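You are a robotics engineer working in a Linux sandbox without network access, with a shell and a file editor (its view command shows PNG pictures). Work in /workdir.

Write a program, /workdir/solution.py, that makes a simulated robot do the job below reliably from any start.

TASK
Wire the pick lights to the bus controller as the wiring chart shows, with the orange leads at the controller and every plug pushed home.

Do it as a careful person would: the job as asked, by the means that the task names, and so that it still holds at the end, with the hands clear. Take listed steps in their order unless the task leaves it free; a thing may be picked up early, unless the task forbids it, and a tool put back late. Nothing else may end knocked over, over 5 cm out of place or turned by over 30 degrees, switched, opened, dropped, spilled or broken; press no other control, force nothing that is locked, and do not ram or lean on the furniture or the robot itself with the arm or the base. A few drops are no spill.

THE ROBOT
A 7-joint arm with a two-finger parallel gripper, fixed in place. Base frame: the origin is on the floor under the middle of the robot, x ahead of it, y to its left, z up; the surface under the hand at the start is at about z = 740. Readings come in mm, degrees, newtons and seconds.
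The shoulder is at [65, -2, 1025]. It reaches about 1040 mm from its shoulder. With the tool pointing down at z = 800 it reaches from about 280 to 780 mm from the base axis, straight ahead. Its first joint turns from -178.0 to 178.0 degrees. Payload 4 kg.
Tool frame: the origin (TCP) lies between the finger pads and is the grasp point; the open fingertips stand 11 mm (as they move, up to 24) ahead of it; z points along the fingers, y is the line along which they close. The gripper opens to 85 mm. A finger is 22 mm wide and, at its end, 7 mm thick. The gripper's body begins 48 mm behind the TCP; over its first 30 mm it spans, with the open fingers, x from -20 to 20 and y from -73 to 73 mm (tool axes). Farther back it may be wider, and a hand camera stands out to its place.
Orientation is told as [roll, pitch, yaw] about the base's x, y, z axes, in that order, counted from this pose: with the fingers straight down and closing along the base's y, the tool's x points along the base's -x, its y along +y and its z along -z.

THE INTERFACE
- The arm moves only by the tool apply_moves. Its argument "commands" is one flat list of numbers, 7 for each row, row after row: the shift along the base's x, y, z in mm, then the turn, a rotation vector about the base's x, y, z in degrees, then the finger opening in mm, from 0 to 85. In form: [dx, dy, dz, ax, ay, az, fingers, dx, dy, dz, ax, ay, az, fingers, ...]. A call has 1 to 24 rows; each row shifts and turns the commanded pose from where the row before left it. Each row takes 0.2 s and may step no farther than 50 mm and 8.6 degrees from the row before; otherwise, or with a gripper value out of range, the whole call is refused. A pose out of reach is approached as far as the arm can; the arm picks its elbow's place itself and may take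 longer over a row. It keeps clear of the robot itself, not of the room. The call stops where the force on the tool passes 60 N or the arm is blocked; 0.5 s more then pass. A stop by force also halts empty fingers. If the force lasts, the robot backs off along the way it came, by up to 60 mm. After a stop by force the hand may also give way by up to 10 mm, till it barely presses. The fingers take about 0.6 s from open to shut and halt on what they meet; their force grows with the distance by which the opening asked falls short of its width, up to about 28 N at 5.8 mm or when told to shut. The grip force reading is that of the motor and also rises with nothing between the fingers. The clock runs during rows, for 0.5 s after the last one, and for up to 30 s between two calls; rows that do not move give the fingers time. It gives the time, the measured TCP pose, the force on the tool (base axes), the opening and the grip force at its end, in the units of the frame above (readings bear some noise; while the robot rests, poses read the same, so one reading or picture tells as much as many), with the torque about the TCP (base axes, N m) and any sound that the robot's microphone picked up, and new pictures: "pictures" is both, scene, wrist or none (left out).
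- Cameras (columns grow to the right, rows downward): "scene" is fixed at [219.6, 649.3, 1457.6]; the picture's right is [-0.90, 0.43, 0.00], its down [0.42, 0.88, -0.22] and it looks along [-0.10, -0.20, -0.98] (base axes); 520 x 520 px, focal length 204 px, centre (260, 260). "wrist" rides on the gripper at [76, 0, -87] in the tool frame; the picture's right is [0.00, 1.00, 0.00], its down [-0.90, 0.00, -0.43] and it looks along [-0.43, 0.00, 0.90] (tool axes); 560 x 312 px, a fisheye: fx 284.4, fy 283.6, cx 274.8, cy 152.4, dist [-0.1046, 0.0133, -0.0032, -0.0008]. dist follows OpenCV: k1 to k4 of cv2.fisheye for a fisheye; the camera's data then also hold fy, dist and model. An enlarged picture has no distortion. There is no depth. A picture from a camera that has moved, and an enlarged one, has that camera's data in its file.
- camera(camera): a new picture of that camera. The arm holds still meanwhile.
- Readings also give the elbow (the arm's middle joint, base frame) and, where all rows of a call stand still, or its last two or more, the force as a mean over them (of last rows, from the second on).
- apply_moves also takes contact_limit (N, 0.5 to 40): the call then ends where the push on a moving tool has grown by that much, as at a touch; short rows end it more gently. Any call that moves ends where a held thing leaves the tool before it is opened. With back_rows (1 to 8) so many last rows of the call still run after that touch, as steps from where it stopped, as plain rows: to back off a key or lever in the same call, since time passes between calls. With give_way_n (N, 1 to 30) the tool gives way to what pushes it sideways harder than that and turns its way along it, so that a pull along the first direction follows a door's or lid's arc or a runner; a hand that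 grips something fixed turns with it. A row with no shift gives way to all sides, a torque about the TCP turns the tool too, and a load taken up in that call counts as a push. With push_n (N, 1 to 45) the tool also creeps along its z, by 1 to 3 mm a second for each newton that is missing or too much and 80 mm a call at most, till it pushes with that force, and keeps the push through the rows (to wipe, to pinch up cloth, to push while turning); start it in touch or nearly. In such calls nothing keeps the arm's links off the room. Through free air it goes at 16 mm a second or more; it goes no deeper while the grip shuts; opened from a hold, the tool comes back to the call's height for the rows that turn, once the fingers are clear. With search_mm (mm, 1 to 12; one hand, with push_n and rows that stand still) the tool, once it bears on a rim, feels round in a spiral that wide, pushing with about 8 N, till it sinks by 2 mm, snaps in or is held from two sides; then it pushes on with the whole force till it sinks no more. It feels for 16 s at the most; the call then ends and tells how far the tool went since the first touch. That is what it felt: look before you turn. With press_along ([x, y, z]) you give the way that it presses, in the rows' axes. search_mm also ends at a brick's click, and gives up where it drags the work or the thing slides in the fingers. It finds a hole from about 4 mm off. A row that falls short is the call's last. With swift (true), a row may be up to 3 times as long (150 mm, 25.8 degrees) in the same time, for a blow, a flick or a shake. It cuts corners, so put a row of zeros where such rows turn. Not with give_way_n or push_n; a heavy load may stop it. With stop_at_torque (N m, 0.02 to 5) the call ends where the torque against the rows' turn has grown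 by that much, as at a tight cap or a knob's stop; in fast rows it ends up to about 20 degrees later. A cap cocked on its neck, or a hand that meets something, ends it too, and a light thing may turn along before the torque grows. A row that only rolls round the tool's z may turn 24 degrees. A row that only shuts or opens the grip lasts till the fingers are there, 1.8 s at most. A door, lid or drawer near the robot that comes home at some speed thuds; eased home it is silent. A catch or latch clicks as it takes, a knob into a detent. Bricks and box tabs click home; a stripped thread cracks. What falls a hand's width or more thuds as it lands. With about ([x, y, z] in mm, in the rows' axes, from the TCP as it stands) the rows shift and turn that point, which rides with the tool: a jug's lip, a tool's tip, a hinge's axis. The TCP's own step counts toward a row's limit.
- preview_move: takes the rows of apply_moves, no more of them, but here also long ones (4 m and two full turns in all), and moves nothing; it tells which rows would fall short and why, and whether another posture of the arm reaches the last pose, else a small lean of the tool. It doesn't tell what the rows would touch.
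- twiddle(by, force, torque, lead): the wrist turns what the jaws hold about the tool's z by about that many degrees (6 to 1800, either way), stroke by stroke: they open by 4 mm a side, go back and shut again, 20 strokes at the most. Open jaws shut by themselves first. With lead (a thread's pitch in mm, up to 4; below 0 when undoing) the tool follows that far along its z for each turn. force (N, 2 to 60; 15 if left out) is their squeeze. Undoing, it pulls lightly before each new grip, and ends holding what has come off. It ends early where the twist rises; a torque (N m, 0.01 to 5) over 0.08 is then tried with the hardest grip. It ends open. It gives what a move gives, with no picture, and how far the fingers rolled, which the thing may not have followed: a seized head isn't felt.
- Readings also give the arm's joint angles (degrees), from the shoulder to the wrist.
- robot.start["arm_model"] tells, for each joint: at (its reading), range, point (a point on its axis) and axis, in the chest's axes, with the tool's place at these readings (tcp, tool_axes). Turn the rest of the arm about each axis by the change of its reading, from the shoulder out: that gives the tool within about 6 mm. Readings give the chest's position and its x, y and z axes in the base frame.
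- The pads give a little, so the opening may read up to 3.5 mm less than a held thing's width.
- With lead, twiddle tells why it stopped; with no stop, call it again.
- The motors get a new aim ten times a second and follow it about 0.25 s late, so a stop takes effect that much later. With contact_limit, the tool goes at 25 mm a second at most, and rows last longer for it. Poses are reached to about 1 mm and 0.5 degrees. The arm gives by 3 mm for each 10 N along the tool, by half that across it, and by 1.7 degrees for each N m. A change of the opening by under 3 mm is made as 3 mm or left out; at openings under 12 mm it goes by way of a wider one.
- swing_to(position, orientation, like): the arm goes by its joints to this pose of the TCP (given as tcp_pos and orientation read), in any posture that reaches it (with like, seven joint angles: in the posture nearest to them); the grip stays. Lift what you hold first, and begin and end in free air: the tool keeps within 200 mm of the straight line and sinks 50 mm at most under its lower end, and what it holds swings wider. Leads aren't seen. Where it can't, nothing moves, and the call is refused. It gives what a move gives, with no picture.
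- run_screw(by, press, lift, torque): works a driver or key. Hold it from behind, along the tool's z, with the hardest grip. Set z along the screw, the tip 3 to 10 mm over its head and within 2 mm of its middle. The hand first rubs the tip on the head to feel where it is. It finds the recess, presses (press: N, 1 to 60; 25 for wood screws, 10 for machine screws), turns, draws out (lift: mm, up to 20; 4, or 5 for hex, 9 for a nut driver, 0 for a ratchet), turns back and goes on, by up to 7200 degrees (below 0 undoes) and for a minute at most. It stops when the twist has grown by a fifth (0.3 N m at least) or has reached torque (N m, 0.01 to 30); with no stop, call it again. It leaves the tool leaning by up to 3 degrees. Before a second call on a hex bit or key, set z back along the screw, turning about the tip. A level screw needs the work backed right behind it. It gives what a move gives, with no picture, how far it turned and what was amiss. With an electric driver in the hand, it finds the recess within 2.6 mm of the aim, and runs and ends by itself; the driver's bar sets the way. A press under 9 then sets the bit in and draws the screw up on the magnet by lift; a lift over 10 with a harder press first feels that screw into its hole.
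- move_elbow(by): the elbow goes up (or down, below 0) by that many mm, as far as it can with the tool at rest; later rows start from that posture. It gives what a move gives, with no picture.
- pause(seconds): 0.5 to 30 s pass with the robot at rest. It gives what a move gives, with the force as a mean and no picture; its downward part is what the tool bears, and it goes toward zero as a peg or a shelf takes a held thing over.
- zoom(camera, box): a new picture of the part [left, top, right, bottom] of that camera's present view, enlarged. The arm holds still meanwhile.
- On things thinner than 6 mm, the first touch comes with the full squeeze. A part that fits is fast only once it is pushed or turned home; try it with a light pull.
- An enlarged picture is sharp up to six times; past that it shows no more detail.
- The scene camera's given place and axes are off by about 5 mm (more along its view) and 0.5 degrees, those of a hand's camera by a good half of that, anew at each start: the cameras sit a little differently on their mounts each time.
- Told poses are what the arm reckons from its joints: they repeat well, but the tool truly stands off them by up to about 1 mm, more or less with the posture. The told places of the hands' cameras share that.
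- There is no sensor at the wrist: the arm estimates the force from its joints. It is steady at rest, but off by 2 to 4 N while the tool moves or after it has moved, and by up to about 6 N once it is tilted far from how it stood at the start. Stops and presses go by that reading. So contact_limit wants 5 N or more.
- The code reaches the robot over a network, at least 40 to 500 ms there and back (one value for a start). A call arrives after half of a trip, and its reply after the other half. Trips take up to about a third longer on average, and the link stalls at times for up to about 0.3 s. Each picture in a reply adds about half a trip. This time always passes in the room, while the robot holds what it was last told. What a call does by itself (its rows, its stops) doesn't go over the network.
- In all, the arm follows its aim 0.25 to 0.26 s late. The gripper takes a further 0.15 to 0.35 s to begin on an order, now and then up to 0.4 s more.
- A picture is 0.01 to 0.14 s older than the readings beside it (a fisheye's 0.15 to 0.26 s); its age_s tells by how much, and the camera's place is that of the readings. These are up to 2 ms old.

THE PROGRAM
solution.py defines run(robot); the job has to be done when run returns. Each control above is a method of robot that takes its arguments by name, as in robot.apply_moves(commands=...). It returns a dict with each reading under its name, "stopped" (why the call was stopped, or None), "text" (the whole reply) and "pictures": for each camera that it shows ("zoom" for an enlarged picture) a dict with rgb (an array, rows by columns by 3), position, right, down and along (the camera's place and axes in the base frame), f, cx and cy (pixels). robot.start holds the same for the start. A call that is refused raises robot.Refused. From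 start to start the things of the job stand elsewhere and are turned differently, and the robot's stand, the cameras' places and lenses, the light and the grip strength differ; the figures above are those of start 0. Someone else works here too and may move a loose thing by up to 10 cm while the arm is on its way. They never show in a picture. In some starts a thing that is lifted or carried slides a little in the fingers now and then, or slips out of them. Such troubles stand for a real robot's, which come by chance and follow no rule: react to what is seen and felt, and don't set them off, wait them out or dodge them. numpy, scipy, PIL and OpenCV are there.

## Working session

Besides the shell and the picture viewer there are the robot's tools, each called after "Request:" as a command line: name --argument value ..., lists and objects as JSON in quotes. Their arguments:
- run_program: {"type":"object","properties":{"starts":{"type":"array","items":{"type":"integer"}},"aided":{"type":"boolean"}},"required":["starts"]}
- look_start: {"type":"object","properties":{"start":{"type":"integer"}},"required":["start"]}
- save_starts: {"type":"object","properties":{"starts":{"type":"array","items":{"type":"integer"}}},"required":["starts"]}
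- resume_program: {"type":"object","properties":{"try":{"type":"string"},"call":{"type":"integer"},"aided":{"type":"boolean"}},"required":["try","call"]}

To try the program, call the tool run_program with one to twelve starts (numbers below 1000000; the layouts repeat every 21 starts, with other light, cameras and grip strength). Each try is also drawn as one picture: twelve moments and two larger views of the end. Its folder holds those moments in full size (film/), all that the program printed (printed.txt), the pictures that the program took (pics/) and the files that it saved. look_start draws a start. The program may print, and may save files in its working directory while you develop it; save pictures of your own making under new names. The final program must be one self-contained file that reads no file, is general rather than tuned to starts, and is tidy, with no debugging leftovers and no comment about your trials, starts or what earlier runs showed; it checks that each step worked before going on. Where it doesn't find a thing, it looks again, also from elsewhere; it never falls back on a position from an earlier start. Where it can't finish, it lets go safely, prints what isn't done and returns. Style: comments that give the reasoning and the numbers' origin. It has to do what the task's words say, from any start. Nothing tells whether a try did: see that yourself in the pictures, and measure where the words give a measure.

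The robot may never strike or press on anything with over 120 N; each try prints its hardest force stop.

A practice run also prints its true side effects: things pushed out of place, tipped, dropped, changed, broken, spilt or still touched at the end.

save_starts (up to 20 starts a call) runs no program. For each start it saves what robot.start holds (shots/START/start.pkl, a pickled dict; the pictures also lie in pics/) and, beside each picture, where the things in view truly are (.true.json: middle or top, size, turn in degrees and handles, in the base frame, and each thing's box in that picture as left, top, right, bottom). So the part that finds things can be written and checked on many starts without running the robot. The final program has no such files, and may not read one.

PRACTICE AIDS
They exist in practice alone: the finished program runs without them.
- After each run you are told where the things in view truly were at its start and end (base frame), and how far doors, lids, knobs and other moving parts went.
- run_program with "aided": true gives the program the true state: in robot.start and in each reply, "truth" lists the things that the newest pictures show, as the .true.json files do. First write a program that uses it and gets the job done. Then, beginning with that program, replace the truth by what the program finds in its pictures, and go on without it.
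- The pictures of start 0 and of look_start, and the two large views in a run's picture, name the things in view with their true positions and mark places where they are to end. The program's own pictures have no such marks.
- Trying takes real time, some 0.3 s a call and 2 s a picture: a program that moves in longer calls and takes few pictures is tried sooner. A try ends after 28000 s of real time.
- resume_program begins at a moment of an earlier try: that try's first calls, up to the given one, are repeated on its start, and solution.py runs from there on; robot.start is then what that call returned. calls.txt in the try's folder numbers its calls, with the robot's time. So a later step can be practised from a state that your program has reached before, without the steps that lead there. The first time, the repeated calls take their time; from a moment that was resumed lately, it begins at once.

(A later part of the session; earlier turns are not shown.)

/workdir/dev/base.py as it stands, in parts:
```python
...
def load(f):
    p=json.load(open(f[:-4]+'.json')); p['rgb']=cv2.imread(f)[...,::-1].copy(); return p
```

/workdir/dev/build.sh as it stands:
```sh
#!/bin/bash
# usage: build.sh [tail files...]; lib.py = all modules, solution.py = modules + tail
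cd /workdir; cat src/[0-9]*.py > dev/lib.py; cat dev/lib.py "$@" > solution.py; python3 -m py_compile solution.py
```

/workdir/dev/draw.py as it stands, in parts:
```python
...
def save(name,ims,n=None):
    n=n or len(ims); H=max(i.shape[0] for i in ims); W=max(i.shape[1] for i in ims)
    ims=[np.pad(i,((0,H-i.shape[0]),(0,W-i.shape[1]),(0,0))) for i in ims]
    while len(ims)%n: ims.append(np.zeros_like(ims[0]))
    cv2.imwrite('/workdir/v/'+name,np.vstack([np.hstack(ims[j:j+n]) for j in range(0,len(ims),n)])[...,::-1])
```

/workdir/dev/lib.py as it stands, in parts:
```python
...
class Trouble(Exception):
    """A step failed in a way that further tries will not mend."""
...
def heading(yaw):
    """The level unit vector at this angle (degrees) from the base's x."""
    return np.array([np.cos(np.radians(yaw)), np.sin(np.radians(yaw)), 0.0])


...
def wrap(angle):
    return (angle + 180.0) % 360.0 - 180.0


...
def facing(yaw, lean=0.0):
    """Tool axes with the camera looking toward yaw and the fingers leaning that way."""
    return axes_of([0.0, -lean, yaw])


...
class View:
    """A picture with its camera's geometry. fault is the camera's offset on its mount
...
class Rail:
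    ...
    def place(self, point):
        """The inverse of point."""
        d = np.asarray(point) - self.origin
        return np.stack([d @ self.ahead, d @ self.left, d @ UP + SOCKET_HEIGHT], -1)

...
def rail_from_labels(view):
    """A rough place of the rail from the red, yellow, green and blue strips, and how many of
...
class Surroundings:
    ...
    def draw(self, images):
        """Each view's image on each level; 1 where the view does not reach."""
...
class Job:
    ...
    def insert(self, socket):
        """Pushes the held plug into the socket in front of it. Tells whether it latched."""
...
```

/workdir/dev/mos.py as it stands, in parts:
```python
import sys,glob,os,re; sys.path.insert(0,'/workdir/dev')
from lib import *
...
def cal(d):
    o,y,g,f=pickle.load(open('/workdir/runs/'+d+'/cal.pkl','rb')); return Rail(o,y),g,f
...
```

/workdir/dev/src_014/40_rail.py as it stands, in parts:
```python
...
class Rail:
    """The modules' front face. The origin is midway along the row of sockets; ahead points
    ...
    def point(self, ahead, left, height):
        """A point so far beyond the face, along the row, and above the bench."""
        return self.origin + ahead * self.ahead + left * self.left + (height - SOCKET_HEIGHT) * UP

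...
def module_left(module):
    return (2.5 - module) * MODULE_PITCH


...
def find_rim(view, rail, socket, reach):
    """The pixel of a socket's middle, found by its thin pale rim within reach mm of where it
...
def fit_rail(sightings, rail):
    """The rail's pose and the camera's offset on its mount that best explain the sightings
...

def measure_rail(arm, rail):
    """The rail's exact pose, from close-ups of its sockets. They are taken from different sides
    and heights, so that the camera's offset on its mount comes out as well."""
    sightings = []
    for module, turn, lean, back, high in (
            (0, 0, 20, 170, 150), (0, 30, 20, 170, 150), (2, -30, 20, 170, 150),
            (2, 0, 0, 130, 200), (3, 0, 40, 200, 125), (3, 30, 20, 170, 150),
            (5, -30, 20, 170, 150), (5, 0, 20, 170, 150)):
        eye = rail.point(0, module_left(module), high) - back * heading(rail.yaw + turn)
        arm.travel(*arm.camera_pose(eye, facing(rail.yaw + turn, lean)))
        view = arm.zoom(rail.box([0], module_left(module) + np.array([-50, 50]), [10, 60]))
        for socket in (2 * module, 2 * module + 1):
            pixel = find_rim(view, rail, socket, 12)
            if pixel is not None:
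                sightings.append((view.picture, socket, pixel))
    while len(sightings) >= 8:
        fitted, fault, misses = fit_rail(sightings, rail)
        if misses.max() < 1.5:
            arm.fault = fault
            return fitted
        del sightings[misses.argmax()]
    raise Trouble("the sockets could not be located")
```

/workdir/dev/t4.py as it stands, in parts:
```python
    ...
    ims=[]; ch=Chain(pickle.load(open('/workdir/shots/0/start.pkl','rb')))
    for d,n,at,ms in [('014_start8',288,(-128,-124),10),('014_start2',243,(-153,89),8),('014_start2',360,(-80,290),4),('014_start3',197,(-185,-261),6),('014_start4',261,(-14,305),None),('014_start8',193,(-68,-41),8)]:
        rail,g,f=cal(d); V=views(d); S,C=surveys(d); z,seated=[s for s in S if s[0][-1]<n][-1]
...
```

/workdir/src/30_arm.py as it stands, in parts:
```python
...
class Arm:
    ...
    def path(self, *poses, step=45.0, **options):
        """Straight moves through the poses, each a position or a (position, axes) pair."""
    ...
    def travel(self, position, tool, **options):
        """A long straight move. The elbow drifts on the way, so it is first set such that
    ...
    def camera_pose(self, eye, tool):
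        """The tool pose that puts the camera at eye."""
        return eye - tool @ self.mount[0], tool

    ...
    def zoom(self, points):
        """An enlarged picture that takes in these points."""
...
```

View /workdir/v/a.png

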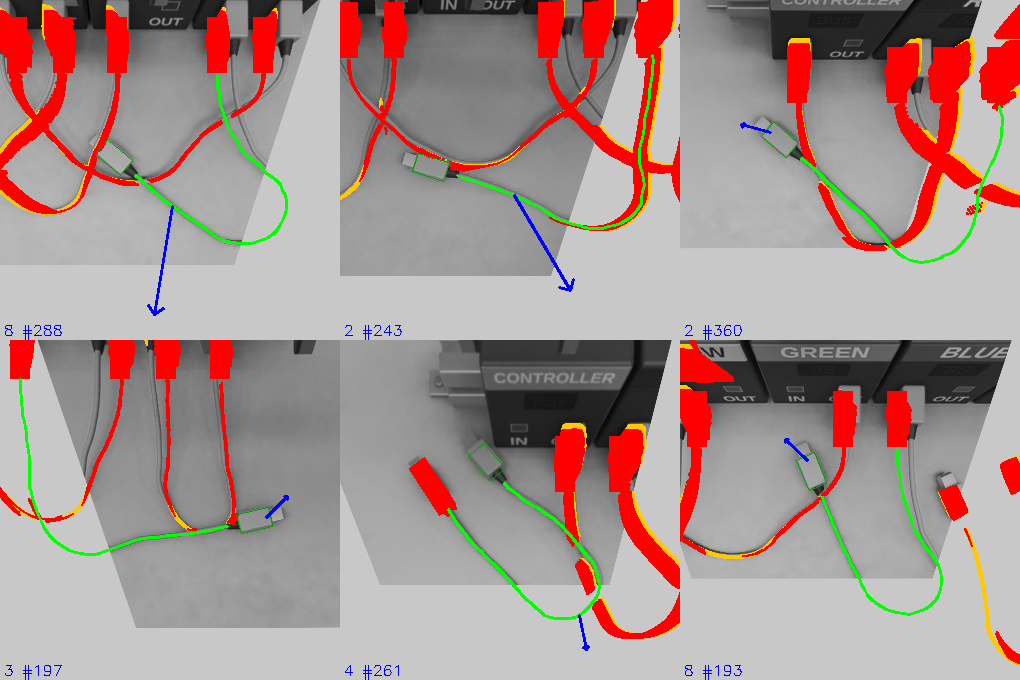

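Request:
run_program --starts '[8,2,3,4,6,7,9,10,12,14,15,16]'

```text
start 8: the program ran to its end; ended at 499 s after 338 calls; force stops 0; side effects: none; picture: runs/015_start8/film.png
truly, at the start (base frame, mm): orange lead middle [97.0, 758.0, 744.0]; orange plug middle [182.0, 838.0, 748.0], turned -63.0 degrees; orange plug middle [212.0, 779.0, 748.0], turned -63.0 degrees; teal lead middle [315.0, 430.0, 744.0]; teal plug middle [371.0, 532.0, 748.0], turned -46.0 degrees; teal plug middle [418.0, 485.0, 748.0], turned -46.0 degrees; teal lead middle [556.0, 78.0, 744.0]; teal plug middle [563.0, 194.0, 748.0], turned -20.0 degrees; teal plug middle [625.0, 172.0, 748.0], turned -20.0 degrees; teal lead middle [523.0, 206.0, 744.0]; teal plug middle [544.0, 316.0, 748.0], turned -21.0 degrees; teal plug middle [606.0, 292.0, 748.0], turned -21.0 degrees; teal lead middle [417.0, 297.0, 744.0]; teal plug middle [463.0, 404.0, 748.0], turned -40.0 degrees; teal plug middle [514.0, 362.0, 748.0], turned -40.0 degrees; orange lead middle [229.0, 502.0, 744.0]
truly, at the end (base frame, mm): orange lead middle [256.0, 568.0, 761.0]; orange plug middle [280.0, 695.0, 776.0], turned -45.0 degrees; orange plug middle [383.0, 592.0, 776.0], turned -45.0 degrees; teal lead middle [372.0, 472.0, 762.0]; teal plug middle [351.0, 624.0, 775.0], turned -43.0 degrees; teal plug middle [524.0, 450.0, 776.0], turned -46.0 degrees; teal lead middle [536.0, 282.0, 761.0]; teal plug middle [595.0, 380.0, 777.0], turned -45.0 degrees; teal plug middle [634.0, 341.0, 776.0], turned -45.0 degrees; teal lead middle [512.0, 335.0, 765.0]; teal plug middle [492.0, 482.0, 776.0], turned -44.0 degrees; teal plug middle [666.0, 309.0, 776.0], turned -46.0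 degrees; teal lead middle [434.0, 392.0, 759.0]; teal plug middle [454.0, 521.0, 776.0], turned -45.0 degrees; teal plug middle [563.0, 412.0, 776.0], turned -45.0 degrees; orange lead middle [291.0, 533.0, 760.0]
All six leads are in as the chart shows, and every plug is home.
{'the plug is no longer where ': 1, 'round': 2, 'shift': 1}

start 2: the program ran to its end; ended at 529 s after 383 calls; force stops 0; side effects: none; picture: runs/015_start2/film.png
truly, at the start (base frame, mm): orange lead middle [180.0, 675.0, 744.0]; orange plug middle [255.0, 765.0, 748.0], turned -56.0 degrees; orange plug middle [292.0, 710.0, 748.0], turned -56.0 degrees; teal lead middle [218.0, 369.0, 744.0]; teal plug middle [313.0, 436.0, 748.0], turned -71.0 degrees; teal plug middle [335.0, 374.0, 748.0], turned -71.0 degrees; teal lead middle [513.0, 79.0, 744.0]; teal plug middle [611.0, 143.0, 748.0], turned -73.0 degrees; teal plug middle [630.0, 80.0, 748.0], turned -73.0 degrees; teal lead middle [544.0, 243.0, 744.0]; teal plug middle [610.0, 339.0, 748.0], turned -51.0 degrees; teal plug middle [651.0, 288.0, 748.0], turned -51.0 degrees; teal lead middle [381.0, 337.0, 744.0]; teal plug middle [417.0, 448.0, 748.0], turned -34.0 degrees; teal plug middle [471.0, 411.0, 748.0], turned -34.0 degrees; orange lead middle [223.0, 575.0, 744.0]
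truly, at the end (base frame, mm): orange lead middle [324.0, 501.0, 760.0]; orange plug middle [348.0, 627.0, 776.0], turned -45.0 degrees; orange plug middle [457.0, 518.0, 776.0], turned -46.0 degrees; teal lead middle [466.0, 360.0, 760.0]; teal plug middle [489.0, 485.0, 776.0], turned -45.0 degrees; teal plug middle [598.0, 376.0, 776.0], turned -45.0 degrees; teal lead middle [572.0, 247.0, 760.0]; teal plug middle [631.0, 344.0, 776.0], turned -45.0 degrees; teal plug middle [669.0, 306.0, 776.0], turned -45.0 degrees; teal lead middle [550.0, 296.0, 761.0]; teal plug middle [528.0, 447.0, 776.0], turned -45.0 degrees; teal plug middle [702.0, 273.0, 776.0], turned -46.0 degrees; teal lead middle [409.0, 438.0, 759.0]; teal plug middle [386.0, 588.0, 776.0], turned -44.0 degrees; teal plug middle [560.0, 415.0, 776.0], turned -46.0 degrees; orange lead middle [308.0, 523.0, 759.0]
All six leads are in as the chart shows, and every plug is home.
{'nosnap': 1, 'round': 2, 'shift': 2, 'pop': 1}

start 3: the program ran to its end; ended at 528 s after 390 calls; force stops 0; side effects: none; picture: runs/015_start3/film.png
truly, at the start (base frame, mm): orange lead middle [121.0, 465.0, 744.0]; orange plug middle [121.0, 582.0, 748.0], turned -16.0 degrees; orange plug middle [184.0, 563.0, 748.0], turned -16.0 degrees; teal lead middle [224.0, 309.0, 744.0]; teal plug middle [297.0, 400.0, 748.0], turned -55.0 degrees; teal plug middle [335.0, 346.0, 748.0], turned -55.0 degrees; teal lead middle [507.0, -31.0, 743.0]; teal plug middle [509.0, 86.0, 748.0], turned -17.0 degrees; teal plug middle [572.0, 67.0, 748.0], turned -17.0 degrees; teal lead middle [489.0, 222.0, 744.0]; teal plug middle [573.0, 306.0, 748.0], turned -65.0 degrees; teal plug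 middle [601.0, 246.0, 748.0], turned -65.0 degrees; teal lead middle [340.0, 264.0, 744.0]; teal plug middle [441.0, 323.0, 748.0], turned -76.0 degrees; teal plug middle [457.0, 259.0, 748.0], turned -76.0 degrees; orange lead middle [270.0, 443.0, 744.0]
truly, at the end (base frame, mm): orange lead middle [292.0, 461.0, 762.0]; orange plug middle [313.0, 592.0, 776.0], turned -45.0 degrees; orange plug middle [421.0, 483.0, 776.0], turned -45.0 degrees; teal lead middle [372.0, 402.0, 766.0]; teal plug middle [351.0, 553.0, 776.0], turned -44.0 degrees; teal plug middle [525.0, 380.0, 776.0], turned -45.0 degrees; teal lead middle [513.0, 262.0, 766.0]; teal plug middle [493.0, 411.0, 776.0], turned -43.0 degrees; teal plug middle [666.0, 238.0, 776.0], turned -45.0 degrees; teal lead middle [541.0, 207.0, 759.0]; teal plug middle [596.0, 309.0, 776.0], turned -45.0 degrees; teal plug middle [634.0, 270.0, 776.0], turned -45.0 degrees; teal lead middle [433.0, 321.0, 759.0]; teal plug middle [454.0, 450.0, 776.0], turned -44.0 degrees; teal plug middle [563.0, 341.0, 776.0], turned -46.0 degrees; orange lead middle [250.0, 505.0, 759.0]
All six leads are in as the chart shows, and every plug is home.
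{'round': 3, 'shift': 3, 'a cable lies over the plug': 1}

start 4: the program ran to its end; ended at 41 s after 26 calls; force stops 0; side effects: none; picture: runs/015_start4/film.png
truly, at the start (base frame, mm): orange lead middle [180.0, 616.0, 745.0]; orange plug middle [232.0, 724.0, 748.0], turned -48.0 degrees; orange plug middle [276.0, 675.0, 748.0], turned -48.0 degrees; teal lead middle [215.0, 355.0, 744.0]; teal plug middle [299.0, 437.0, 748.0], turned -62.0 degrees; teal plug middle [330.0, 379.0, 748.0], turned -62.0 degrees; teal lead middle [534.0, 82.0, 744.0]; teal plug middle [605.0, 176.0, 748.0], turned -51.0 degrees; teal plug middle [643.0, 124.0, 748.0], turned -55.0 degrees; teal lead middle [540.0, 197.0, 744.0]; teal plug middle [572.0, 310.0, 748.0], turned -32.0 degrees; teal plug middle [628.0, 275.0, 748.0], turned -32.0 degrees; teal lead middle [401.0, 357.0, 744.0]; teal plug middle [439.0, 468.0, 748.0], turned -35.0 degrees; teal plug middle [492.0, 430.0, 748.0], turned -35.0 degrees; orange lead middle [190.0, 511.0, 744.0]
truly, at the end (base frame, mm): teal lead middle [215.0, 355.0, 744.0]; teal plug middle [299.0, 437.0, 748.0], turned -62.0 degrees; teal plug middle [330.0, 379.0, 748.0], turned -62.0 degrees; teal lead middle [534.0, 82.0, 744.0]; teal plug middle [605.0, 176.0, 748.0], turned -51.0 degrees; teal plug middle [643.0, 124.0, 748.0], turned -55.0 degrees; teal lead middle [540.0, 197.0, 744.0]; teal plug middle [572.0, 310.0, 748.0], turned -32.0 degrees; teal plug middle [628.0, 275.0, 748.0], turned -32.0 degrees; teal lead middle [401.0, 357.0, 744.0]; teal plug middle [439.0, 468.0, 748.0], turned -35.0 degrees; teal plug middle [492.0, 430.0, 748.0], turned -35.0 degrees; orange lead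 middle [190.0, 511.0, 744.0]; wiring chart middle [692.0, 650.0, 963.0], turned -45.0 degrees
Nothing is wired: the sockets could not be located.
{'the sockets could not be loc': 1}

start 6: the program ran to its end; ended at 475 s after 356 calls; force stops 0; side effects: none; picture: runs/015_start6/film.png
truly, at the start (base frame, mm): orange lead middle [183.0, 664.0, 744.0]; orange plug middle [256.0, 756.0, 748.0], turned -55.0 degrees; orange plug middle [294.0, 702.0, 748.0], turned -55.0 degrees; teal lead middle [316.0, 456.0, 744.0]; teal plug middle [412.0, 521.0, 748.0], turned -70.0 degrees; teal plug middle [434.0, 459.0, 748.0], turned -74.0 degrees; teal lead middle [713.0, 92.0, 744.0]; teal plug middle [689.0, 206.0, 748.0], turned -5.0 degrees; teal plug middle [755.0, 200.0, 748.0], turned -5.0 degrees; teal lead middle [490.0, 225.0, 744.0]; teal plug middle [582.0, 301.0, 748.0], turned -73.0 degrees; teal plug middle [602.0, 238.0, 748.0], turned -73.0 degrees; teal lead middle [394.0, 240.0, 744.0]; teal plug middle [454.0, 340.0, 748.0], turned -48.0 degrees; teal plug middle [498.0, 291.0, 748.0], turned -48.0 degrees; orange lead middle [183.0, 557.0, 744.0]
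truly, at the end (base frame, mm): orange lead middle [292.0, 532.0, 761.0]; orange plug middle [315.0, 660.0, 776.0], turned -45.0 degrees; orange plug middle [419.0, 556.0, 776.0], turned -45.0 degrees; teal lead middle [409.0, 438.0, 759.0]; teal plug middle [386.0, 588.0, 776.0], turned -44.0 degrees; teal plug middle [560.0, 415.0, 776.0], turned -46.0 degrees; teal lead middle [572.0, 247.0, 760.0]; teal plug middle [631.0, 344.0, 776.0], turned -45.0 degrees; teal plug middle [669.0, 306.0, 776.0], turned -45.0 degrees; teal lead middle [551.0, 295.0, 763.0]; teal plug middle [528.0, 447.0, 776.0], turned -45.0 degrees; teal plug middle [701.0, 274.0, 776.0], turned -46.0 degrees; teal lead middle [469.0, 356.0, 759.0]; teal plug middle [490.0, 485.0, 776.0], turned -44.0 degrees; teal plug middle [598.0, 377.0, 776.0], turned -45.0 degrees; orange lead middle [328.0, 497.0, 759.0]
All six leads are in as the chart shows, and every plug is home.
{'nosnap': 2, 'round': 3, 'shift': 2}

start 7: the program ran to its end; ended at 615 s after 350 calls; force stops 0; side effects: none; picture: runs/015_start7/film.png
truly, at the start (base frame, mm): orange lead middle [158.0, 628.0, 744.0]; orange plug middle [233.0, 718.0, 748.0], turned -56.0 degrees; orange plug middle [270.0, 663.0, 748.0], turned -56.0 degrees; teal lead middle [330.0, 356.0, 744.0]; teal plug middle [386.0, 459.0, 748.0], turned -46.0 degrees; teal plug middle [433.0, 411.0, 748.0], turned -46.0 degrees; teal lead middle [552.0, 20.0, 744.0]; teal plug middle [573.0, 135.0, 748.0], turned -27.0 degrees; teal plug middle [632.0, 106.0, 748.0], turned -27.0 degrees; teal lead middle [368.0, 208.0, 744.0]; teal plug middle [431.0, 307.0, 748.0], turned -49.0 degrees; teal plug middle [474.0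, 257.0, 748.0], turned -49.0 degrees; teal lead middle [417.0, 329.0, 749.0]; teal plug middle [506.0, 404.0, 748.0], turned -68.0 degrees; teal plug middle [531.0, 343.0, 748.0], turned -68.0 degrees; orange lead middle [218.0, 474.0, 744.0]
truly, at the end (base frame, mm): orange lead middle [292.0, 532.0, 762.0]; orange plug middle [315.0, 660.0, 776.0], turned -45.0 degrees; orange plug middle [418.0, 556.0, 776.0], turned -45.0 degrees; teal lead middle [407.0, 437.0, 765.0]; teal plug middle [386.0, 589.0, 776.0], turned -44.0 degrees; teal plug middle [560.0, 415.0, 776.0], turned -46.0 degrees; teal lead middle [572.0, 247.0, 761.0]; teal plug middle [631.0, 344.0, 776.0], turned -45.0 degrees; teal plug middle [669.0, 306.0, 777.0], turned -45.0 degrees; teal lead middle [469.0, 355.0, 763.0]; teal plug middle [489.0, 486.0, 776.0], turned -45.0 degrees; teal plug middle [598.0, 377.0, 776.0], turned -45.0 degrees; teal lead middle [550.0, 297.0, 760.0]; teal plug middle [528.0, 447.0, 776.0], turned -44.0 degrees; teal plug middle [702.0, 273.0, 776.0], turned -45.0 degrees; orange lead middle [327.0, 498.0, 759.0]
All six leads are in as the chart shows, and every plug is home.
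{'round': 2, 'shift': 2}

start 9: the program ran to its end; ended at 636 s after 398 calls; force stops 0; side effects: none; picture: runs/015_start9/film.png
truly, at the start (base frame, mm): orange lead middle [-9.0, 674.0, 744.0]; orange plug middle [93.0, 731.0, 748.0], turned -77.0 degrees; orange plug middle [108.0, 666.0, 748.0], turned -77.0 degrees; teal lead middle [222.0, 404.0, 744.0]; teal plug middle [272.0, 510.0, 748.0], turned -42.0 degrees; teal plug middle [321.0, 466.0, 748.0], turned -41.0 degrees; teal lead middle [513.0, 159.0, 744.0]; teal plug middle [572.0, 260.0, 748.0], turned -46.0 degrees; teal plug middle [617.0, 213.0, 748.0], turned -46.0 degrees; teal lead middle [350.0, 155.0, 744.0]; teal plug middle [378.0, 269.0, 748.0], turned -31.0 degrees; teal plug middle [435.0, 235.0, 748.0], turned -31.0 degrees; teal lead middle [336.0, 285.0, 744.0]; teal plug middle [382.0, 390.0, 748.0], turned -36.0 degrees; teal plug middle [435.0, 351.0, 748.0], turned -36.0 degrees; orange lead middle [99.0, 501.0, 744.0]
truly, at the end (base frame, mm): orange lead middle [217.0, 537.0, 761.0]; orange plug middle [242.0, 662.0, 776.0], turned -45.0 degrees; orange plug middle [350.0, 554.0, 776.0], turned -45.0 degrees; teal lead middle [302.0, 472.0, 763.0]; teal plug middle [280.0, 624.0, 776.0], turned -44.0 degrees; teal plug middle [454.0, 450.0, 776.0], turned -46.0 degrees; teal lead middle [443.0, 332.0, 765.0]; teal plug middle [422.0, 483.0, 776.0], turned -44.0 degrees; teal plug middle [595.0, 309.0, 776.0], turned -46.0 degrees; teal lead middle [466.0, 282.0, 761.0]; teal plug middle [525.0, 379.0, 777.0], turned -45.0 degrees; teal plug middle [563.0, 341.0, 776.0], turned -45.0 degrees; teal lead middle [359.0, 396.0, 759.0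]; teal plug middle [383.0, 521.0, 776.0], turned -45.0 degrees; teal plug middle [492.0, 412.0, 776.0], turned -45.0 degrees; orange lead middle [201.0, 559.0, 760.0]
All six leads are in as the chart shows, and every plug is home.
{'nosnap': 4, 'a cable lies over the plug': 1, 'round': 1}

start 10: the program ran to its end; ended at 517 s after 305 calls; force stops 0; side effects: none; picture: runs/015_start10/film.png
truly, at the start (base frame, mm): orange lead middle [188.0, 467.0, 744.0]; orange plug middle [199.0, 583.0, 748.0], turned -22.0 degrees; orange plug middle [261.0, 558.0, 748.0], turned -22.0 degrees; teal lead middle [305.0, 237.0, 744.0]; teal plug middle [310.0, 354.0, 748.0], turned -19.0 degrees; teal plug middle [373.0, 332.0, 748.0], turned -19.0 degrees; teal lead middle [589.0, 31.0, 744.0]; teal plug middle [630.0, 141.0, 748.0], turned -37.0 degrees; teal plug middle [683.0, 102.0, 748.0], turned -37.0 degrees; teal lead middle [521.0, 190.0, 744.0]; teal plug middle [591.0, 283.0, 748.0], turned -54.0 degrees; teal plug middle [630.0, 230.0, 748.0], turned -54.0 degrees; teal lead middle [418.0, 281.0, 744.0]; teal plug middle [433.0, 396.0, 748.0], turned -24.0 degrees; teal plug middle [493.0, 369.0, 748.0], turned -24.0 degrees; orange lead middle [278.0, 378.0, 744.0]
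truly, at the end (base frame, mm): orange lead middle [293.0, 460.0, 762.0]; orange plug middle [316.0, 589.0, 776.0], turned -45.0 degrees; orange plug middle [419.0, 486.0, 776.0], turned -45.0 degrees; teal lead middle [408.0, 366.0, 764.0]; teal plug middle [386.0, 518.0, 776.0], turned -44.0 degrees; teal plug middle [560.0, 344.0, 776.0], turned -46.0 degrees; teal lead middle [549.0, 225.0, 764.0]; teal plug middle [528.0, 376.0, 776.0], turned -45.0 degrees; teal plug middle [702.0, 202.0, 776.0], turned -45.0 degrees; teal lead middle [572.0, 176.0, 760.0]; teal plug middle [631.0, 273.0, 776.0], turned -45.0 degrees; teal plug middle [669.0, 235.0, 776.0], turned -45.0 degrees; teal lead middle [469.0, 286.0, 759.0]; teal plug middle [490.0, 415.0, 776.0], turned -45.0 degrees; teal plug middle [599.0, 306.0, 776.0], turned -45.0 degrees; orange lead middle [323.0, 433.0, 759.0]
All six leads are in as the chart shows, and every plug is home.
{}

start 12: the program ran to its end; ended at 528 s after 383 calls; force stops 0; side effects: none; picture: runs/015_start12/film.png
truly, at the start (base frame, mm): orange lead middle [98.0, 657.0, 744.0]; orange plug middle [195.0, 723.0, 748.0], turned -72.0 degrees; orange plug middle [215.0, 661.0, 748.0], turned -72.0 degrees; teal lead middle [277.0, 386.0, 744.0]; teal plug middle [345.0, 481.0, 748.0], turned -52.0 degrees; teal plug middle [386.0, 428.0, 748.0], turned -52.0 degrees; teal lead middle [524.0, 23.0, 743.0]; teal plug middle [534.0, 140.0, 748.0], turned -22.0 degrees; teal plug middle [596.0, 116.0, 748.0], turned -22.0 degrees; teal lead middle [313.0, 211.0, 742.0]; teal plug middle [383.0, 305.0, 748.0], turned -53.0 degrees; teal plug middle [422.0, 252.0, 748.0], turned -53.0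 degrees; teal lead middle [439.0, 267.0, 744.0]; teal plug middle [455.0, 383.0, 748.0], turned -24.0 degrees; teal plug middle [515.0, 356.0, 748.0], turned -24.0 degrees; orange lead middle [221.0, 502.0, 744.0]
truly, at the end (base frame, mm): orange lead middle [256.0, 568.0, 760.0]; orange plug middle [280.0, 695.0, 776.0], turned -45.0 degrees; orange plug middle [383.0, 592.0, 776.0], turned -45.0 degrees; teal lead middle [372.0, 472.0, 765.0]; teal plug middle [351.0, 623.0, 776.0], turned -43.0 degrees; teal plug middle [524.0, 450.0, 776.0], turned -46.0 degrees; teal lead middle [536.0, 283.0, 760.0]; teal plug middle [595.0, 380.0, 776.0], turned -45.0 degrees; teal plug middle [634.0, 341.0, 776.0], turned -45.0 degrees; teal lead middle [433.0, 392.0, 762.0]; teal plug middle [454.0, 521.0, 776.0], turned -45.0 degrees; teal plug middle [563.0, 412.0, 776.0], turned -45.0 degrees; teal lead middle [515.0, 332.0, 759.0]; teal plug middle [492.0, 482.0, 776.0], turned -44.0 degrees; teal plug middle [666.0, 309.0, 776.0], turned -45.0 degrees; orange lead middle [292.0, 533.0, 759.0]
All six leads are in as the chart shows, and every plug is home.
{'the plug was not seen betwee': 1, 'a cable lies over the plug': 1, 'round': 3, 'nosnap': 1, 'shift': 1}

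start 14: the program ran to its end; ended at 428 s after 297 calls; force stops 0; side effects: none; picture: runs/015_start14/film.png
truly, at the start (base frame, mm): orange lead middle [158.0, 728.0, 744.0]; orange plug middle [260.0, 785.0, 748.0], turned -77.0 degrees; orange plug middle [274.0, 720.0, 748.0], turned -77.0 degrees; teal lead middle [360.0, 334.0, 744.0]; teal plug middle [351.0, 450.0, 748.0], turned -12.0 degrees; teal plug middle [416.0, 437.0, 748.0], turned -12.0 degrees; teal lead middle [500.0, 48.0, 743.0]; teal plug middle [592.0, 119.0, 748.0], turned -69.0 degrees; teal plug middle [616.0, 57.0, 748.0], turned -69.0 degrees; teal lead middle [453.0, 217.0, 745.0]; teal plug middle [552.0, 281.0, 748.0], turned -74.0 degrees; teal plug middle [570.0, 214.0, 748.0], turned -75.0 degrees; teal lead middle [479.0, 308.0, 744.0]; teal plug middle [504.0, 423.0, 748.0], turned -29.0 degrees; teal plug middle [561.0, 390.0, 748.0], turned -28.0 degrees; orange lead middle [161.0, 566.0, 744.0]
truly, at the end (base frame, mm): orange lead middle [291.0, 532.0, 761.0]; orange plug middle [315.0, 660.0, 776.0], turned -45.0 degrees; orange plug middle [418.0, 556.0, 776.0], turned -45.0 degrees; teal lead middle [408.0, 438.0, 762.0]; teal plug middle [386.0, 589.0, 776.0], turned -44.0 degrees; teal plug middle [560.0, 415.0, 776.0], turned -46.0 degrees; teal lead middle [572.0, 247.0, 761.0]; teal plug middle [631.0, 344.0, 776.0], turned -45.0 degrees; teal plug middle [669.0, 306.0, 777.0], turned -45.0 degrees; teal lead middle [549.0, 296.0, 764.0]; teal plug middle [528.0, 447.0, 776.0], turned -44.0 degrees; teal plug middle [701.0, 274.0, 776.0], turned -46.0 degrees; teal lead middle [469.0, 357.0, 759.0]; teal plug middle [489.0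, 485.0, 776.0], turned -45.0 degrees; teal plug middle [598.0, 377.0, 776.0], turned -45.0 degrees; orange lead middle [327.0, 498.0, 760.0]
All six leads are in as the chart shows, and every plug is home.
{}

start 15: the program ran to its end; ended at 541 s after 399 calls; force stops 0; side effects: none; picture: runs/015_start15/film.png
truly, at the start (base frame, mm): orange lead middle [92.0, 677.0, 744.0]; orange plug middle [190.0, 741.0, 748.0], turned -73.0 degrees; orange plug middle [209.0, 678.0, 748.0], turned -73.0 degrees; teal lead middle [233.0, 324.0, 744.0]; teal plug middle [240.0, 440.0, 748.0], turned -21.0 degrees; teal plug middle [301.0, 419.0, 748.0], turned -20.0 degrees; teal lead middle [499.0, 71.0, 744.0]; teal plug middle [555.0, 173.0, 748.0], turned -45.0 degrees; teal plug middle [601.0, 126.0, 748.0], turned -45.0 degrees; teal lead middle [352.0, 184.0, 744.0]; teal plug middle [447.0, 253.0, 748.0], turned -71.0 degrees; teal plug middle [469.0, 190.0, 748.0], turned -71.0 degrees; teal lead middle [377.0, 339.0, 744.0]; teal plug middle [452.0, 429.0, 748.0], turned -56.0 degrees; teal plug middle [489.0, 374.0, 748.0], turned -56.0 degrees; orange lead middle [212.0, 483.0, 744.0]
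truly, at the end (base frame, mm): orange lead middle [220.0, 533.0, 760.0]; orange plug middle [245.0, 659.0, 776.0], turned -45.0 degrees; orange plug middle [348.0, 556.0, 776.0], turned -46.0 degrees; teal lead middle [336.0, 437.0, 767.0]; teal plug middle [315.0, 589.0, 776.0], turned -45.0 degrees; teal plug middle [489.0, 415.0, 776.0], turned -45.0 degrees; teal lead middle [501.0, 247.0, 761.0]; teal plug middle [560.0, 344.0, 776.0], turned -45.0 degrees; teal plug middle [598.0, 306.0, 776.0], turned -45.0 degrees; teal lead middle [479.0, 296.0, 763.0]; teal plug middle [457.0, 447.0, 776.0], turned -44.0 degrees; teal plug middle [631.0, 274.0, 776.0], turned -46.0 degrees; teal lead middle [398.0, 357.0, 759.0]; teal plug middle [419.0, 486.0, 776.0], turned -45.0 degrees; teal plug middle [528.0, 377.0, 776.0], turned -45.0 degrees; orange lead middle [256.0, 498.0, 759.0]
All six leads are in as the chart shows, and every plug is home.
{'missing': 6, 'round': 1, 'shift': 1}

start 16: the program ran to its end; ended at 533 s after 320 calls; force stops 0; side effects: none; picture: runs/015_start16/film.png
truly, at the start (base frame, mm): orange lead middle [108.0, 663.0, 744.0]; orange plug middle [191.0, 746.0, 748.0], turned -61.0 degrees; orange plug middle [223.0, 688.0, 748.0], turned -61.0 degrees; teal lead middle [345.0, 349.0, 744.0]; teal plug middle [380.0, 461.0, 748.0], turned -34.0 degrees; teal plug middle [435.0, 424.0, 748.0], turned -34.0 degrees; teal lead middle [580.0, 42.0, 744.0]; teal plug middle [635.0, 145.0, 748.0], turned -45.0 degrees; teal plug middle [682.0, 99.0, 748.0], turned -45.0 degrees; teal lead middle [524.0, 150.0, 744.0]; teal plug middle [549.0, 264.0, 748.0], turned -29.0 degrees; teal plug middle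 [607.0, 232.0, 748.0], turned -29.0 degrees; teal lead middle [370.0, 250.0, 744.0]; teal plug middle [431.0, 350.0, 748.0], turned -48.0 degrees; teal plug middle [475.0, 300.0, 748.0], turned -48.0 degrees; orange lead middle [246.0, 515.0, 744.0]
truly, at the end (base frame, mm): orange lead middle [324.0, 501.0, 760.0]; orange plug middle [348.0, 627.0, 776.0], turned -45.0 degrees; orange plug middle [457.0, 518.0, 776.0], turned -45.0 degrees; teal lead middle [408.0, 438.0, 760.0]; teal plug middle [386.0, 589.0, 776.0], turned -44.0 degrees; teal plug middle [560.0, 415.0, 776.0], turned -46.0 degrees; teal lead middle [572.0, 247.0, 761.0]; teal plug middle [631.0, 344.0, 776.0], turned -45.0 degrees; teal plug middle [669.0, 306.0, 776.0], turned -45.0 degrees; teal lead middle [549.0, 296.0, 764.0]; teal plug middle [528.0, 447.0, 776.0], turned -44.0 degrees; teal plug middle [701.0, 274.0, 776.0], turned -46.0 degrees; teal lead middle [469.0, 356.0, 760.0]; teal plug middle [489.0, 486.0, 776.0], turned -45.0 degrees; teal plug middle [598.0, 377.0, 776.0], turned -45.0 degrees; orange lead middle [307.0, 524.0, 760.0]
All six leads are in as the chart shows, and every plug is home.
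{'round': 1, 'shift': 1}
```

```bash
cd /workdir && cat runs/015_start4/calls.txt | head -30 | tr '\n' ';'; cat runs/015_start4/dev.txt | head; ls runs/015_start4/pics | grep png | tr '\n' ' '; python3 - <<'E'
import sys,glob; sys.path.insert(0,'dev')
import base,draw,cv2,numpy as np
ims=[]
for p in sorted(glob.glob('runs/015_start4/pics/*.png'))[2:]:
    im=np.ascontiguousarray(base.load(p)['rgb'][::-1,::-1]); im=cv2.resize(im,(280,int(280*im.shape[0]/im.shape[1])),interpolation=cv2.INTER_AREA); im=cv2.copyMakeBorder(im,0,280-im.shape[0],0,0,0); ims.append(im)
draw.save('a.png',ims,4)
E
```

```text
1 4.4 s swing_to;2 11.0 s swing_to;3 15.3 s swing_to;4 17.1 s apply_moves;5 17.2 s camera;6 18.5 s apply_moves;7 18.6 s camera;8 20.1 s move_elbow;9 21.7 s apply_moves;10 21.8 s zoom;11 25.2 s apply_moves;12 25.3 s zoom;13 27.0 s apply_moves;14 27.1 s zoom;15 29.6 s apply_moves;16 29.7 s zoom;17 31.6 s apply_moves;18 31.7 s zoom;19 34.0 s apply_moves;20 34.1 s zoom;21 36.6 s apply_moves;22 36.7 s zoom;23 39.2 s apply_moves;24 39.3 s zoom;25 41.2 s apply_moves;26 41.3 s zoom;   #10 zoom
   #12 zoom
   #14 zoom
   #16 zoom
   #18 zoom
   #20 zoom
   #22 zoom
   #24 zoom
   #26 zoom
MISHAP in measure_rail the sockets could not be located
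000_scene.png 000_wrist.png 007_wrist.png 009_wrist.png 012_zoom.png 015_zoom.png 017_zoom.png 019_zoom.png 022_zoom.png 024_zoom.png 027_zoom.png 029_zoom.png 031_zoom.png 
```

View /workdir/v/a.png

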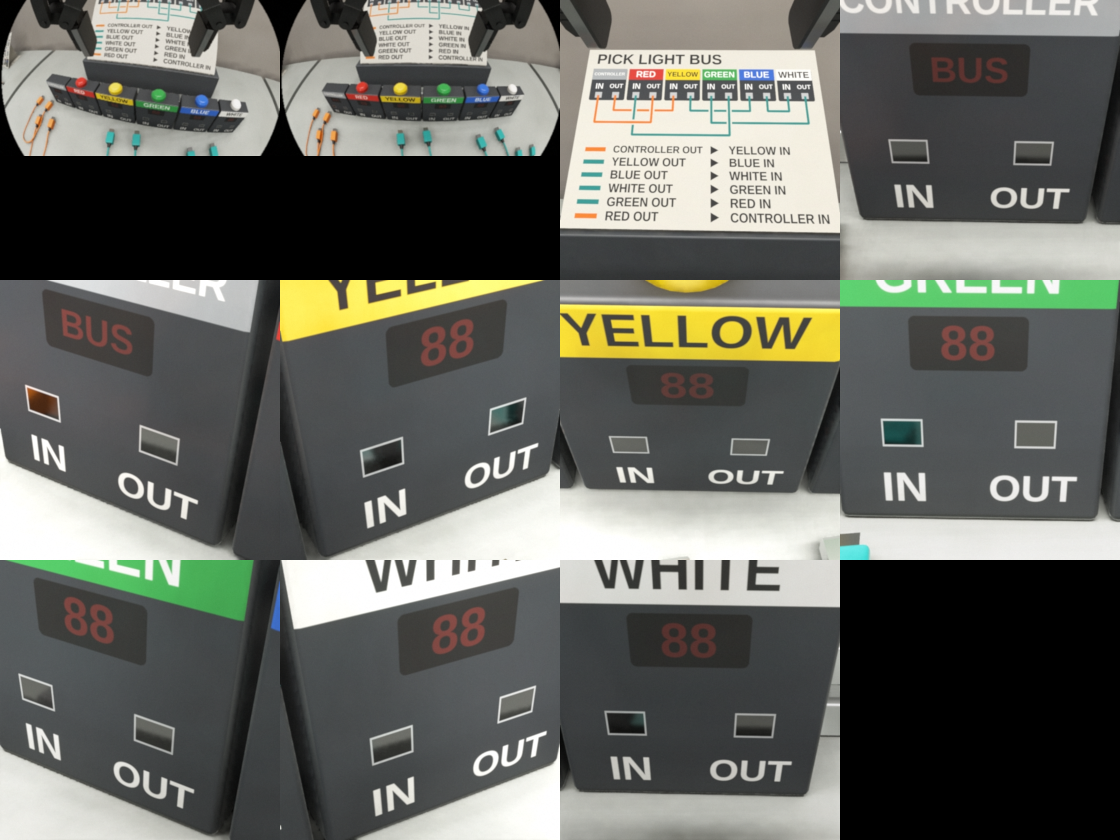

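```bash
cd /workdir && cat > dev/t5.py <<'E'
import sys; sys.path.insert(0,'/workdir/dev')
from mos import *
for D in sorted(glob.glob('/workdir/runs/01[45]_*')):
    d=os.path.basename(D); 
    rail,g,f=cal(d if d!='015_start4' else '014_start4')
    ps=sorted(glob.glob(D+'/pics/0[0-1]*_wrist.png'))
    r,n=rail_from_labels(View(base.load(ps[-1]),gain=g))
    print(d[2:].replace('start',''),len(ps),n,(rail.place(r.origin)-[0,0,36]).round()[:2],round(wrap(r.yaw-rail.yaw),1),end=' | ')
E
python3 dev/t5.py
```

```text
4_0 2 4 [-2.  5.] -0.2 | 4_1 2 4 [-2.  2.] -0.0 | 4_13 2 4 [-5. -1.] -0.5 | 4_17 2 4 [ 0. -5.] 0.1 | 4_19 2 4 [-1. -3.] -0.2 | 4_2 2 4 [ 2. -5.] -0.1 | 4_3 3 4 [ 5. -1.] -0.2 | 4_4 3 4 [11. -2.] 1.9 | 4_5 2 4 [4. 6.] 0.3 | 4_8 2 4 [-3. -4.] -0.2 | 5_10 2 4 [-5.  4.] 0.2 | 5_12 2 4 [-6. -2.] 0.1 | 5_14 2 4 [-0.  5.] -0.0 | 5_15 3 4 [-2. -3.] 0.2 | 5_16 2 4 [-2.  3.] -0.5 | 5_2 2 4 [2. 7.] -0.2 | 5_3 3 4 [ 6. -2.] -0.1 | 5_4 3 4 [15. -4.] 1.0 | 5_6 2 4 [11.  2.] 1.8 | 5_7 2 4 [-2.  5.] 0.0 | 5_8 2 4 [-1. -1.] -0.1 | 5_9 2 4 [-1. 10.] -0.6 | 
```

```bash
cd /workdir && python3 - <<'E'
def between(path, a, b, new):
    s=open(path).read(); i=s.index(a); j=s.index(b,i) if b else len(s); open(path,'w').write(s[:i]+new+s[j:])
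between('src/40_rail.py','\ndef measure_rail(',None,'''def rail_from_rims(close_ups, rail, reach):
    """How many rims in the close-ups (picture, module) agree on a pose of the rail, that pose,
    and the camera's offset."""
    sightings = [(view.picture, socket, find_rim(view, rail, socket, reach))
                 for view, module in close_ups for socket in (2 * module, 2 * module + 1)]
    sightings = [sighting for sighting in sightings if sighting[2] is not None]
    while len(sightings) >= 6:
        fitted, fault, misses = fit_rail(sightings, rail)
        if misses.max() < 1.5:
            return len(sightings), fitted, fault
        del sightings[misses.argmax()]
    return 0, rail, None


def measure_rail(arm, rail):
    """The rail's exact pose, from close-ups of its sockets. They are taken from different sides
    and heights, so that the camera's offset on its mount comes out as well."""
    for _ in range(2):
        close_ups = []
        for module, turn, lean, back, high in (
                (0, 0, 20, 170, 150), (0, 30, 20, 170, 150), (2, -30, 20, 170, 150),
                (2, 0, 0, 130, 200), (3, 0, 40, 200, 125), (3, 30, 20, 170, 150),
                (5, -30, 20, 170, 150), (5, 0, 20, 170, 150)):
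            eye = rail.point(0, module_left(module), high) - back * heading(rail.yaw + turn)
            arm.travel(*arm.camera_pose(eye, facing(rail.yaw + turn, lean)))
            box = rail.box([0], module_left(module) + np.array([-50, 50]), [10, 60])
            close_ups.append((arm.zoom(box), module))
        # The strips tell the distance least well. A wider search would take letters for rims.
        guesses = [Rail(rail.origin + shift * rail.ahead, rail.yaw) for shift in (0, -14, 14)]
        _, rail, _ = max((rail_from_rims(close_ups, guess, 12) for guess in guesses),
                         key=lambda result: result[0])
        agreeing, rail, fault = rail_from_rims(close_ups, rail, 8)
        if agreeing >= 12:
            arm.fault = fault
            return rail
    raise Trouble("the sockets could not be located")
''')
E
dev/build.sh dev/spy.py; cat > dev/t6.py <<'E'
import sys,time; sys.path.insert(0,'/workdir/dev')
from mos import *
rng=np.random.default_rng(0)
for d in ['015_start4','015_start9','015_start6','015_start14']:
    true,g,f=cal(d if d!='015_start4' else '014_start4')
    ps=sorted(glob.glob('/workdir/runs/'+d+'/pics/*_zoom.png'),key=lambda p:int(os.path.basename(p).split('_')[0]))[1:9]
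    cu=list(zip([View(base.load(p),gain=g) for p in ps],(0,0,2,2,3,3,5,5))); out=[]; t=time.time()
    for k in range(6):
        rail=Rail(true.point(rng.uniform(-24,24),rng.uniform(-12,12),36),true.yaw+rng.uniform(-2.5,2.5))
        n,rail,_=max((rail_from_rims(cu,Rail(rail.origin+s*rail.ahead,rail.yaw),12) for s in (0,-14,14)),key=lambda r:r[0])
        m,rail,fault=rail_from_rims(cu,rail,8); out.append('%d/%d %.1f'%(n,m,np.linalg.norm(rail.origin-true.origin)))
    print(d,out,'%.1fs'%((time.time()-t)/6))
E
python3 dev/t6.py; for s in 9 6 2 12; do echo == $s; grep -A5 -B4 '^press False' runs/015_start$s/dev.txt | grep -v zoom | cut -c1-62 | head -$((s==9?36:9)); done
```

```text
015_start4 ['12/16 0.4', '9/16 0.4', '16/16 0.4', '12/16 0.4', '16/16 0.4', '14/16 0.4'] 1.2s
015_start9 ['14/16 0.0', '16/16 0.0', '14/16 0.0', '16/16 0.0', '13/16 0.0', '16/16 0.0'] 1.3s
015_start6 ['15/16 0.9', '13/16 1.0', '14/16 0.9', '14/16 0.9', '12/16 0.9', '14/16 0.9'] 1.3s
015_start14 ['13/16 0.0', '13/16 0.0', '14/16 0.0', '16/16 0.0', '16/16 0.0', '15/16 0.0'] 1.3s
== 9
measure_hold [ 1.3  0.4 21.8] pitch 4.4 
   #69 t119 apply -29.4 272.6 57.5 F 0 -1 0 w 18.8 25.7 J 71 7
   #70 t121 apply -22.2 273.8 57.1 F -16 -4 3 w 18.8 25.7 J 77
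   #71 t123 apply -25.6 271.6 58.3 F -0 -0 -1 w 18.8 25.6 J 70
press False 
   #72 t124 apply -38.0 271.4 57.9 F 0 -0 -0 w 18.8 26.2 J 68 
measure_hold [ 1.5  0.5 22.8] pitch 3.4 
   #74 t126 apply -28.6 272.8 59.8 F -0 -0 -1 w 18.8 25.6 J 69
   #75 t128 apply -18.8 275.2 60.0 F -33 -12 3 w 18.8 25.4 J 7
   #76 t130 apply -18.7 275.1 60.0 F -34 -12 4 w 18.8 26.1 J 7
   #77 t131 apply -18.6 275.0 59.9 F -35 -10 4 w 18.8 25.4 J 7
   #78 t132 apply -18.7 275.0 59.9 F -37 -9 4 w 18.8 25.3 J 76
   #79 t134 apply -22.9 270.6 58.3 F 1 -1 -1 w 19.2 25.5 J 69 
press False 
   #80 t135 apply -35.3 270.2 58.4 F 1 -2 0 w 19.2 26.4 J 67 7
measure_hold [ 3.7  0.3 23.7] pitch -13.4 
   #82 t137 apply -33.5 273.1 61.8 F 0 -1 -0 w 19.2 26.4 J 63 
   #83 t140 apply -15.6 274.2 61.6 F -8 -1 2 w 18.8 26.2 J 64 
   #84 t141 apply -15.2 274.4 61.5 F -13 -3 3 w 18.8 25.9 J 64
   #85 t143 apply -15.1 274.7 61.4 F -20 -5 5 w 18.8 25.6 J 64
   #86 t144 apply -14.8 274.9 61.5 F -27 -9 7 w 18.8 25.8 J 65
   #87 t145 apply -15.8 273.1 60.8 F -3 0 2 w 18.8 25.6 J 64 6
press False 
   #88 t147 apply -15.5 274.2 60.5 F -3 1 1 w 27.6 0.1 J 64 69
   #89 t149 apply -31.6 273.3 136.3 F 1 -1 -1 w 28.0 0.0 J 64 
   #90 t150 apply -23.0 199.5 173.4 F -1 -0 0 w 28.0 0.0 J 55 
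   #92 t152 apply -56.7 150.2 197.4 F -0 -1 -1 w 28.0 0.0 J 45
--
   #114 t188 apply -13.8 273.6 61.8 F -10 -3 2 w 18.8 25.9 J 6
   #115 t189 apply -13.6 273.7 61.9 F -16 -5 4 w 18.8 26.2 J 6
   #116 t190 apply -13.5 273.8 62.0 F -22 -8 6 w 18.8 25.9 J 6
   #117 t192 apply -14.1 273.7 61.7 F -2 -1 0 w 18.8 25.6 J 65
press False 
   #118 t193 apply -14.1 274.9 61.9 F -2 0 0 w 27.6 0.1 J 65 7
   #119 t195 apply -24.5 272.1 135.5 F 0 -1 0 w 28.0 0.2 J 65 
   #120 t196 apply -22.8 199.9 174.3 F 1 -1 -0 w 28.0 0.0 J 56
== 6
measure_hold [-1.6  1.6 22.4] pitch -11.4 
   #66 t94 apply -37.7 -74.7 57.9 F 1 1 1 w 19.1 37.9 J 10 66 
   #67 t96 apply -34.0 -75.2 59.1 F -33 3 10 w 19.1 36.9 J 12 
   #68 t97 apply -34.9 -75.6 57.8 F -3 0 -1 w 19.1 37.6 J 11 6
press False 
   #69 t98 apply -45.2 -75.7 58.6 F 1 2 -2 w 19.1 37.8 J 10 65
measure_hold [-1.5  1.5 22.8] pitch -11.2 
   #71 t100 apply -38.2 -74.2 58.1 F 1 2 -0 w 19.1 37.3 J 11 6
   #72 t102 apply -21.7 -73.7 58.6 F -13 2 4 w 19.1 37.9 J 13 
== 2
measure_hold [-0.9 -0.4 20.8] pitch -11.8 
   #68 t98 apply -36.8 127.2 56.2 F -2 0 0 w 18.8 34.8 J 39 58
   #69 t100 apply -31.2 127.7 57.3 F -31 -5 10 w 18.8 36.1 J 3
   #70 t101 apply -29.0 127.5 57.1 F 2 0 1 w 18.8 35.4 J 39 59
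press False 
   #71 t102 apply -31.1 127.5 56.3 F -2 0 1 w 28.1 0.1 J 39 59
   #72 t104 apply -46.8 126.6 135.1 F -1 1 -1 w 28.1 0.2 J 37 
   #73 t106 apply -21.6 199.7 174.6 F -0 -0 -0 w 28.1 0.1 J 49
   #75 t107 apply -56.3 149.8 197.7 F -1 1 -0 w 28.1 0.1 J 38 
== 12
measure_hold [ 1.2  0.7 24.7] pitch -7.6 
   #205 t292 apply -33.7 272.5 61.3 F 1 -0 -0 w 19.2 39.4 J 59
   #206 t294 apply -29.3 273.9 61.6 F -31 -8 9 w 19.2 40.1 J 6
   #207 t295 apply -30.3 272.9 60.9 F -2 -0 1 w 19.2 39.7 J 59
press False 
   #208 t296 apply -40.0 271.8 61.5 F 1 -1 1 w 18.7 39.7 J 58 
measure_hold [ 1.8  0.9 27.8] pitch -12.3 
   #210 t298 apply -36.4 272.1 63.8 F 1 -0 0 w 18.7 40.1 J 57 
   #211 t300 apply -24.1 272.4 64.5 F -19 -7 6 w 18.7 39.8 J 5
```

```bash
cd /workdir && W=110 dev/ev 015_start9 '^next_step|^locate|^measure_hold|^gaps|^press|MISHAP|heard' 24; python3 dev/mos.py 0.53 4 015_start9:61,68,73,81,91 015_start2:67 015_start6:65 015_start12:204
```

```text
#32 next_step ==== (-130,150,8|-17) -> 3 [1.3s]
#37 locate   (-132,150,8|-16) 0.75 roll 0 pitch 1 
#44 measure_hold [-0.9  0.3 19.7] pitch -11.7 
#44    #47 t83 apply -19.8 126.9 55.3 F -16 -4 4 w 18.8 25.8 J 46 63 -50 72 -120 -61 -59  heard: snap
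#44 press True 
#56 next_step ==== (-80,231,8|32) -> 0 [1.2s]
#61 locate   (-80,232,16|33) 0.64 roll 0 pitch 11 
#68 measure_hold [ 1.3  0.4 21.8] pitch 4.4 
#68 press False 
#73 measure_hold [ 1.5  0.5 22.8] pitch 3.4 
#73 press False 
#81 measure_hold [ 3.7  0.3 23.7] pitch -13.4 
#81 press False 
#93 gaps {0: None} 
#99 next_step ==== (-31,273,8|24) -> 0 [1.3s]
#104 locate   (-35,272,18|23) 0.57 roll 0 pitch 8 
#111 measure_hold [ 1.9  0.2 26.3] pitch -9.5 
#111 press False 
#123 gaps {0: None} 
#129 next_step ==== (-34,272,8|24) -> 0 [1.2s]
#134 locate   (-36,272,7|23) 0.77 roll 0 pitch 2 
#141 measure_hold [-0.9  0.7 21.7] pitch -15.4 
#141    #144 t234 apply -21.2 272.6 56.7 F -16 -6 5 w 19.2 25.5 J 64 68 -49 56 -119 -66 -65  heard: snap
#141 press True 
```

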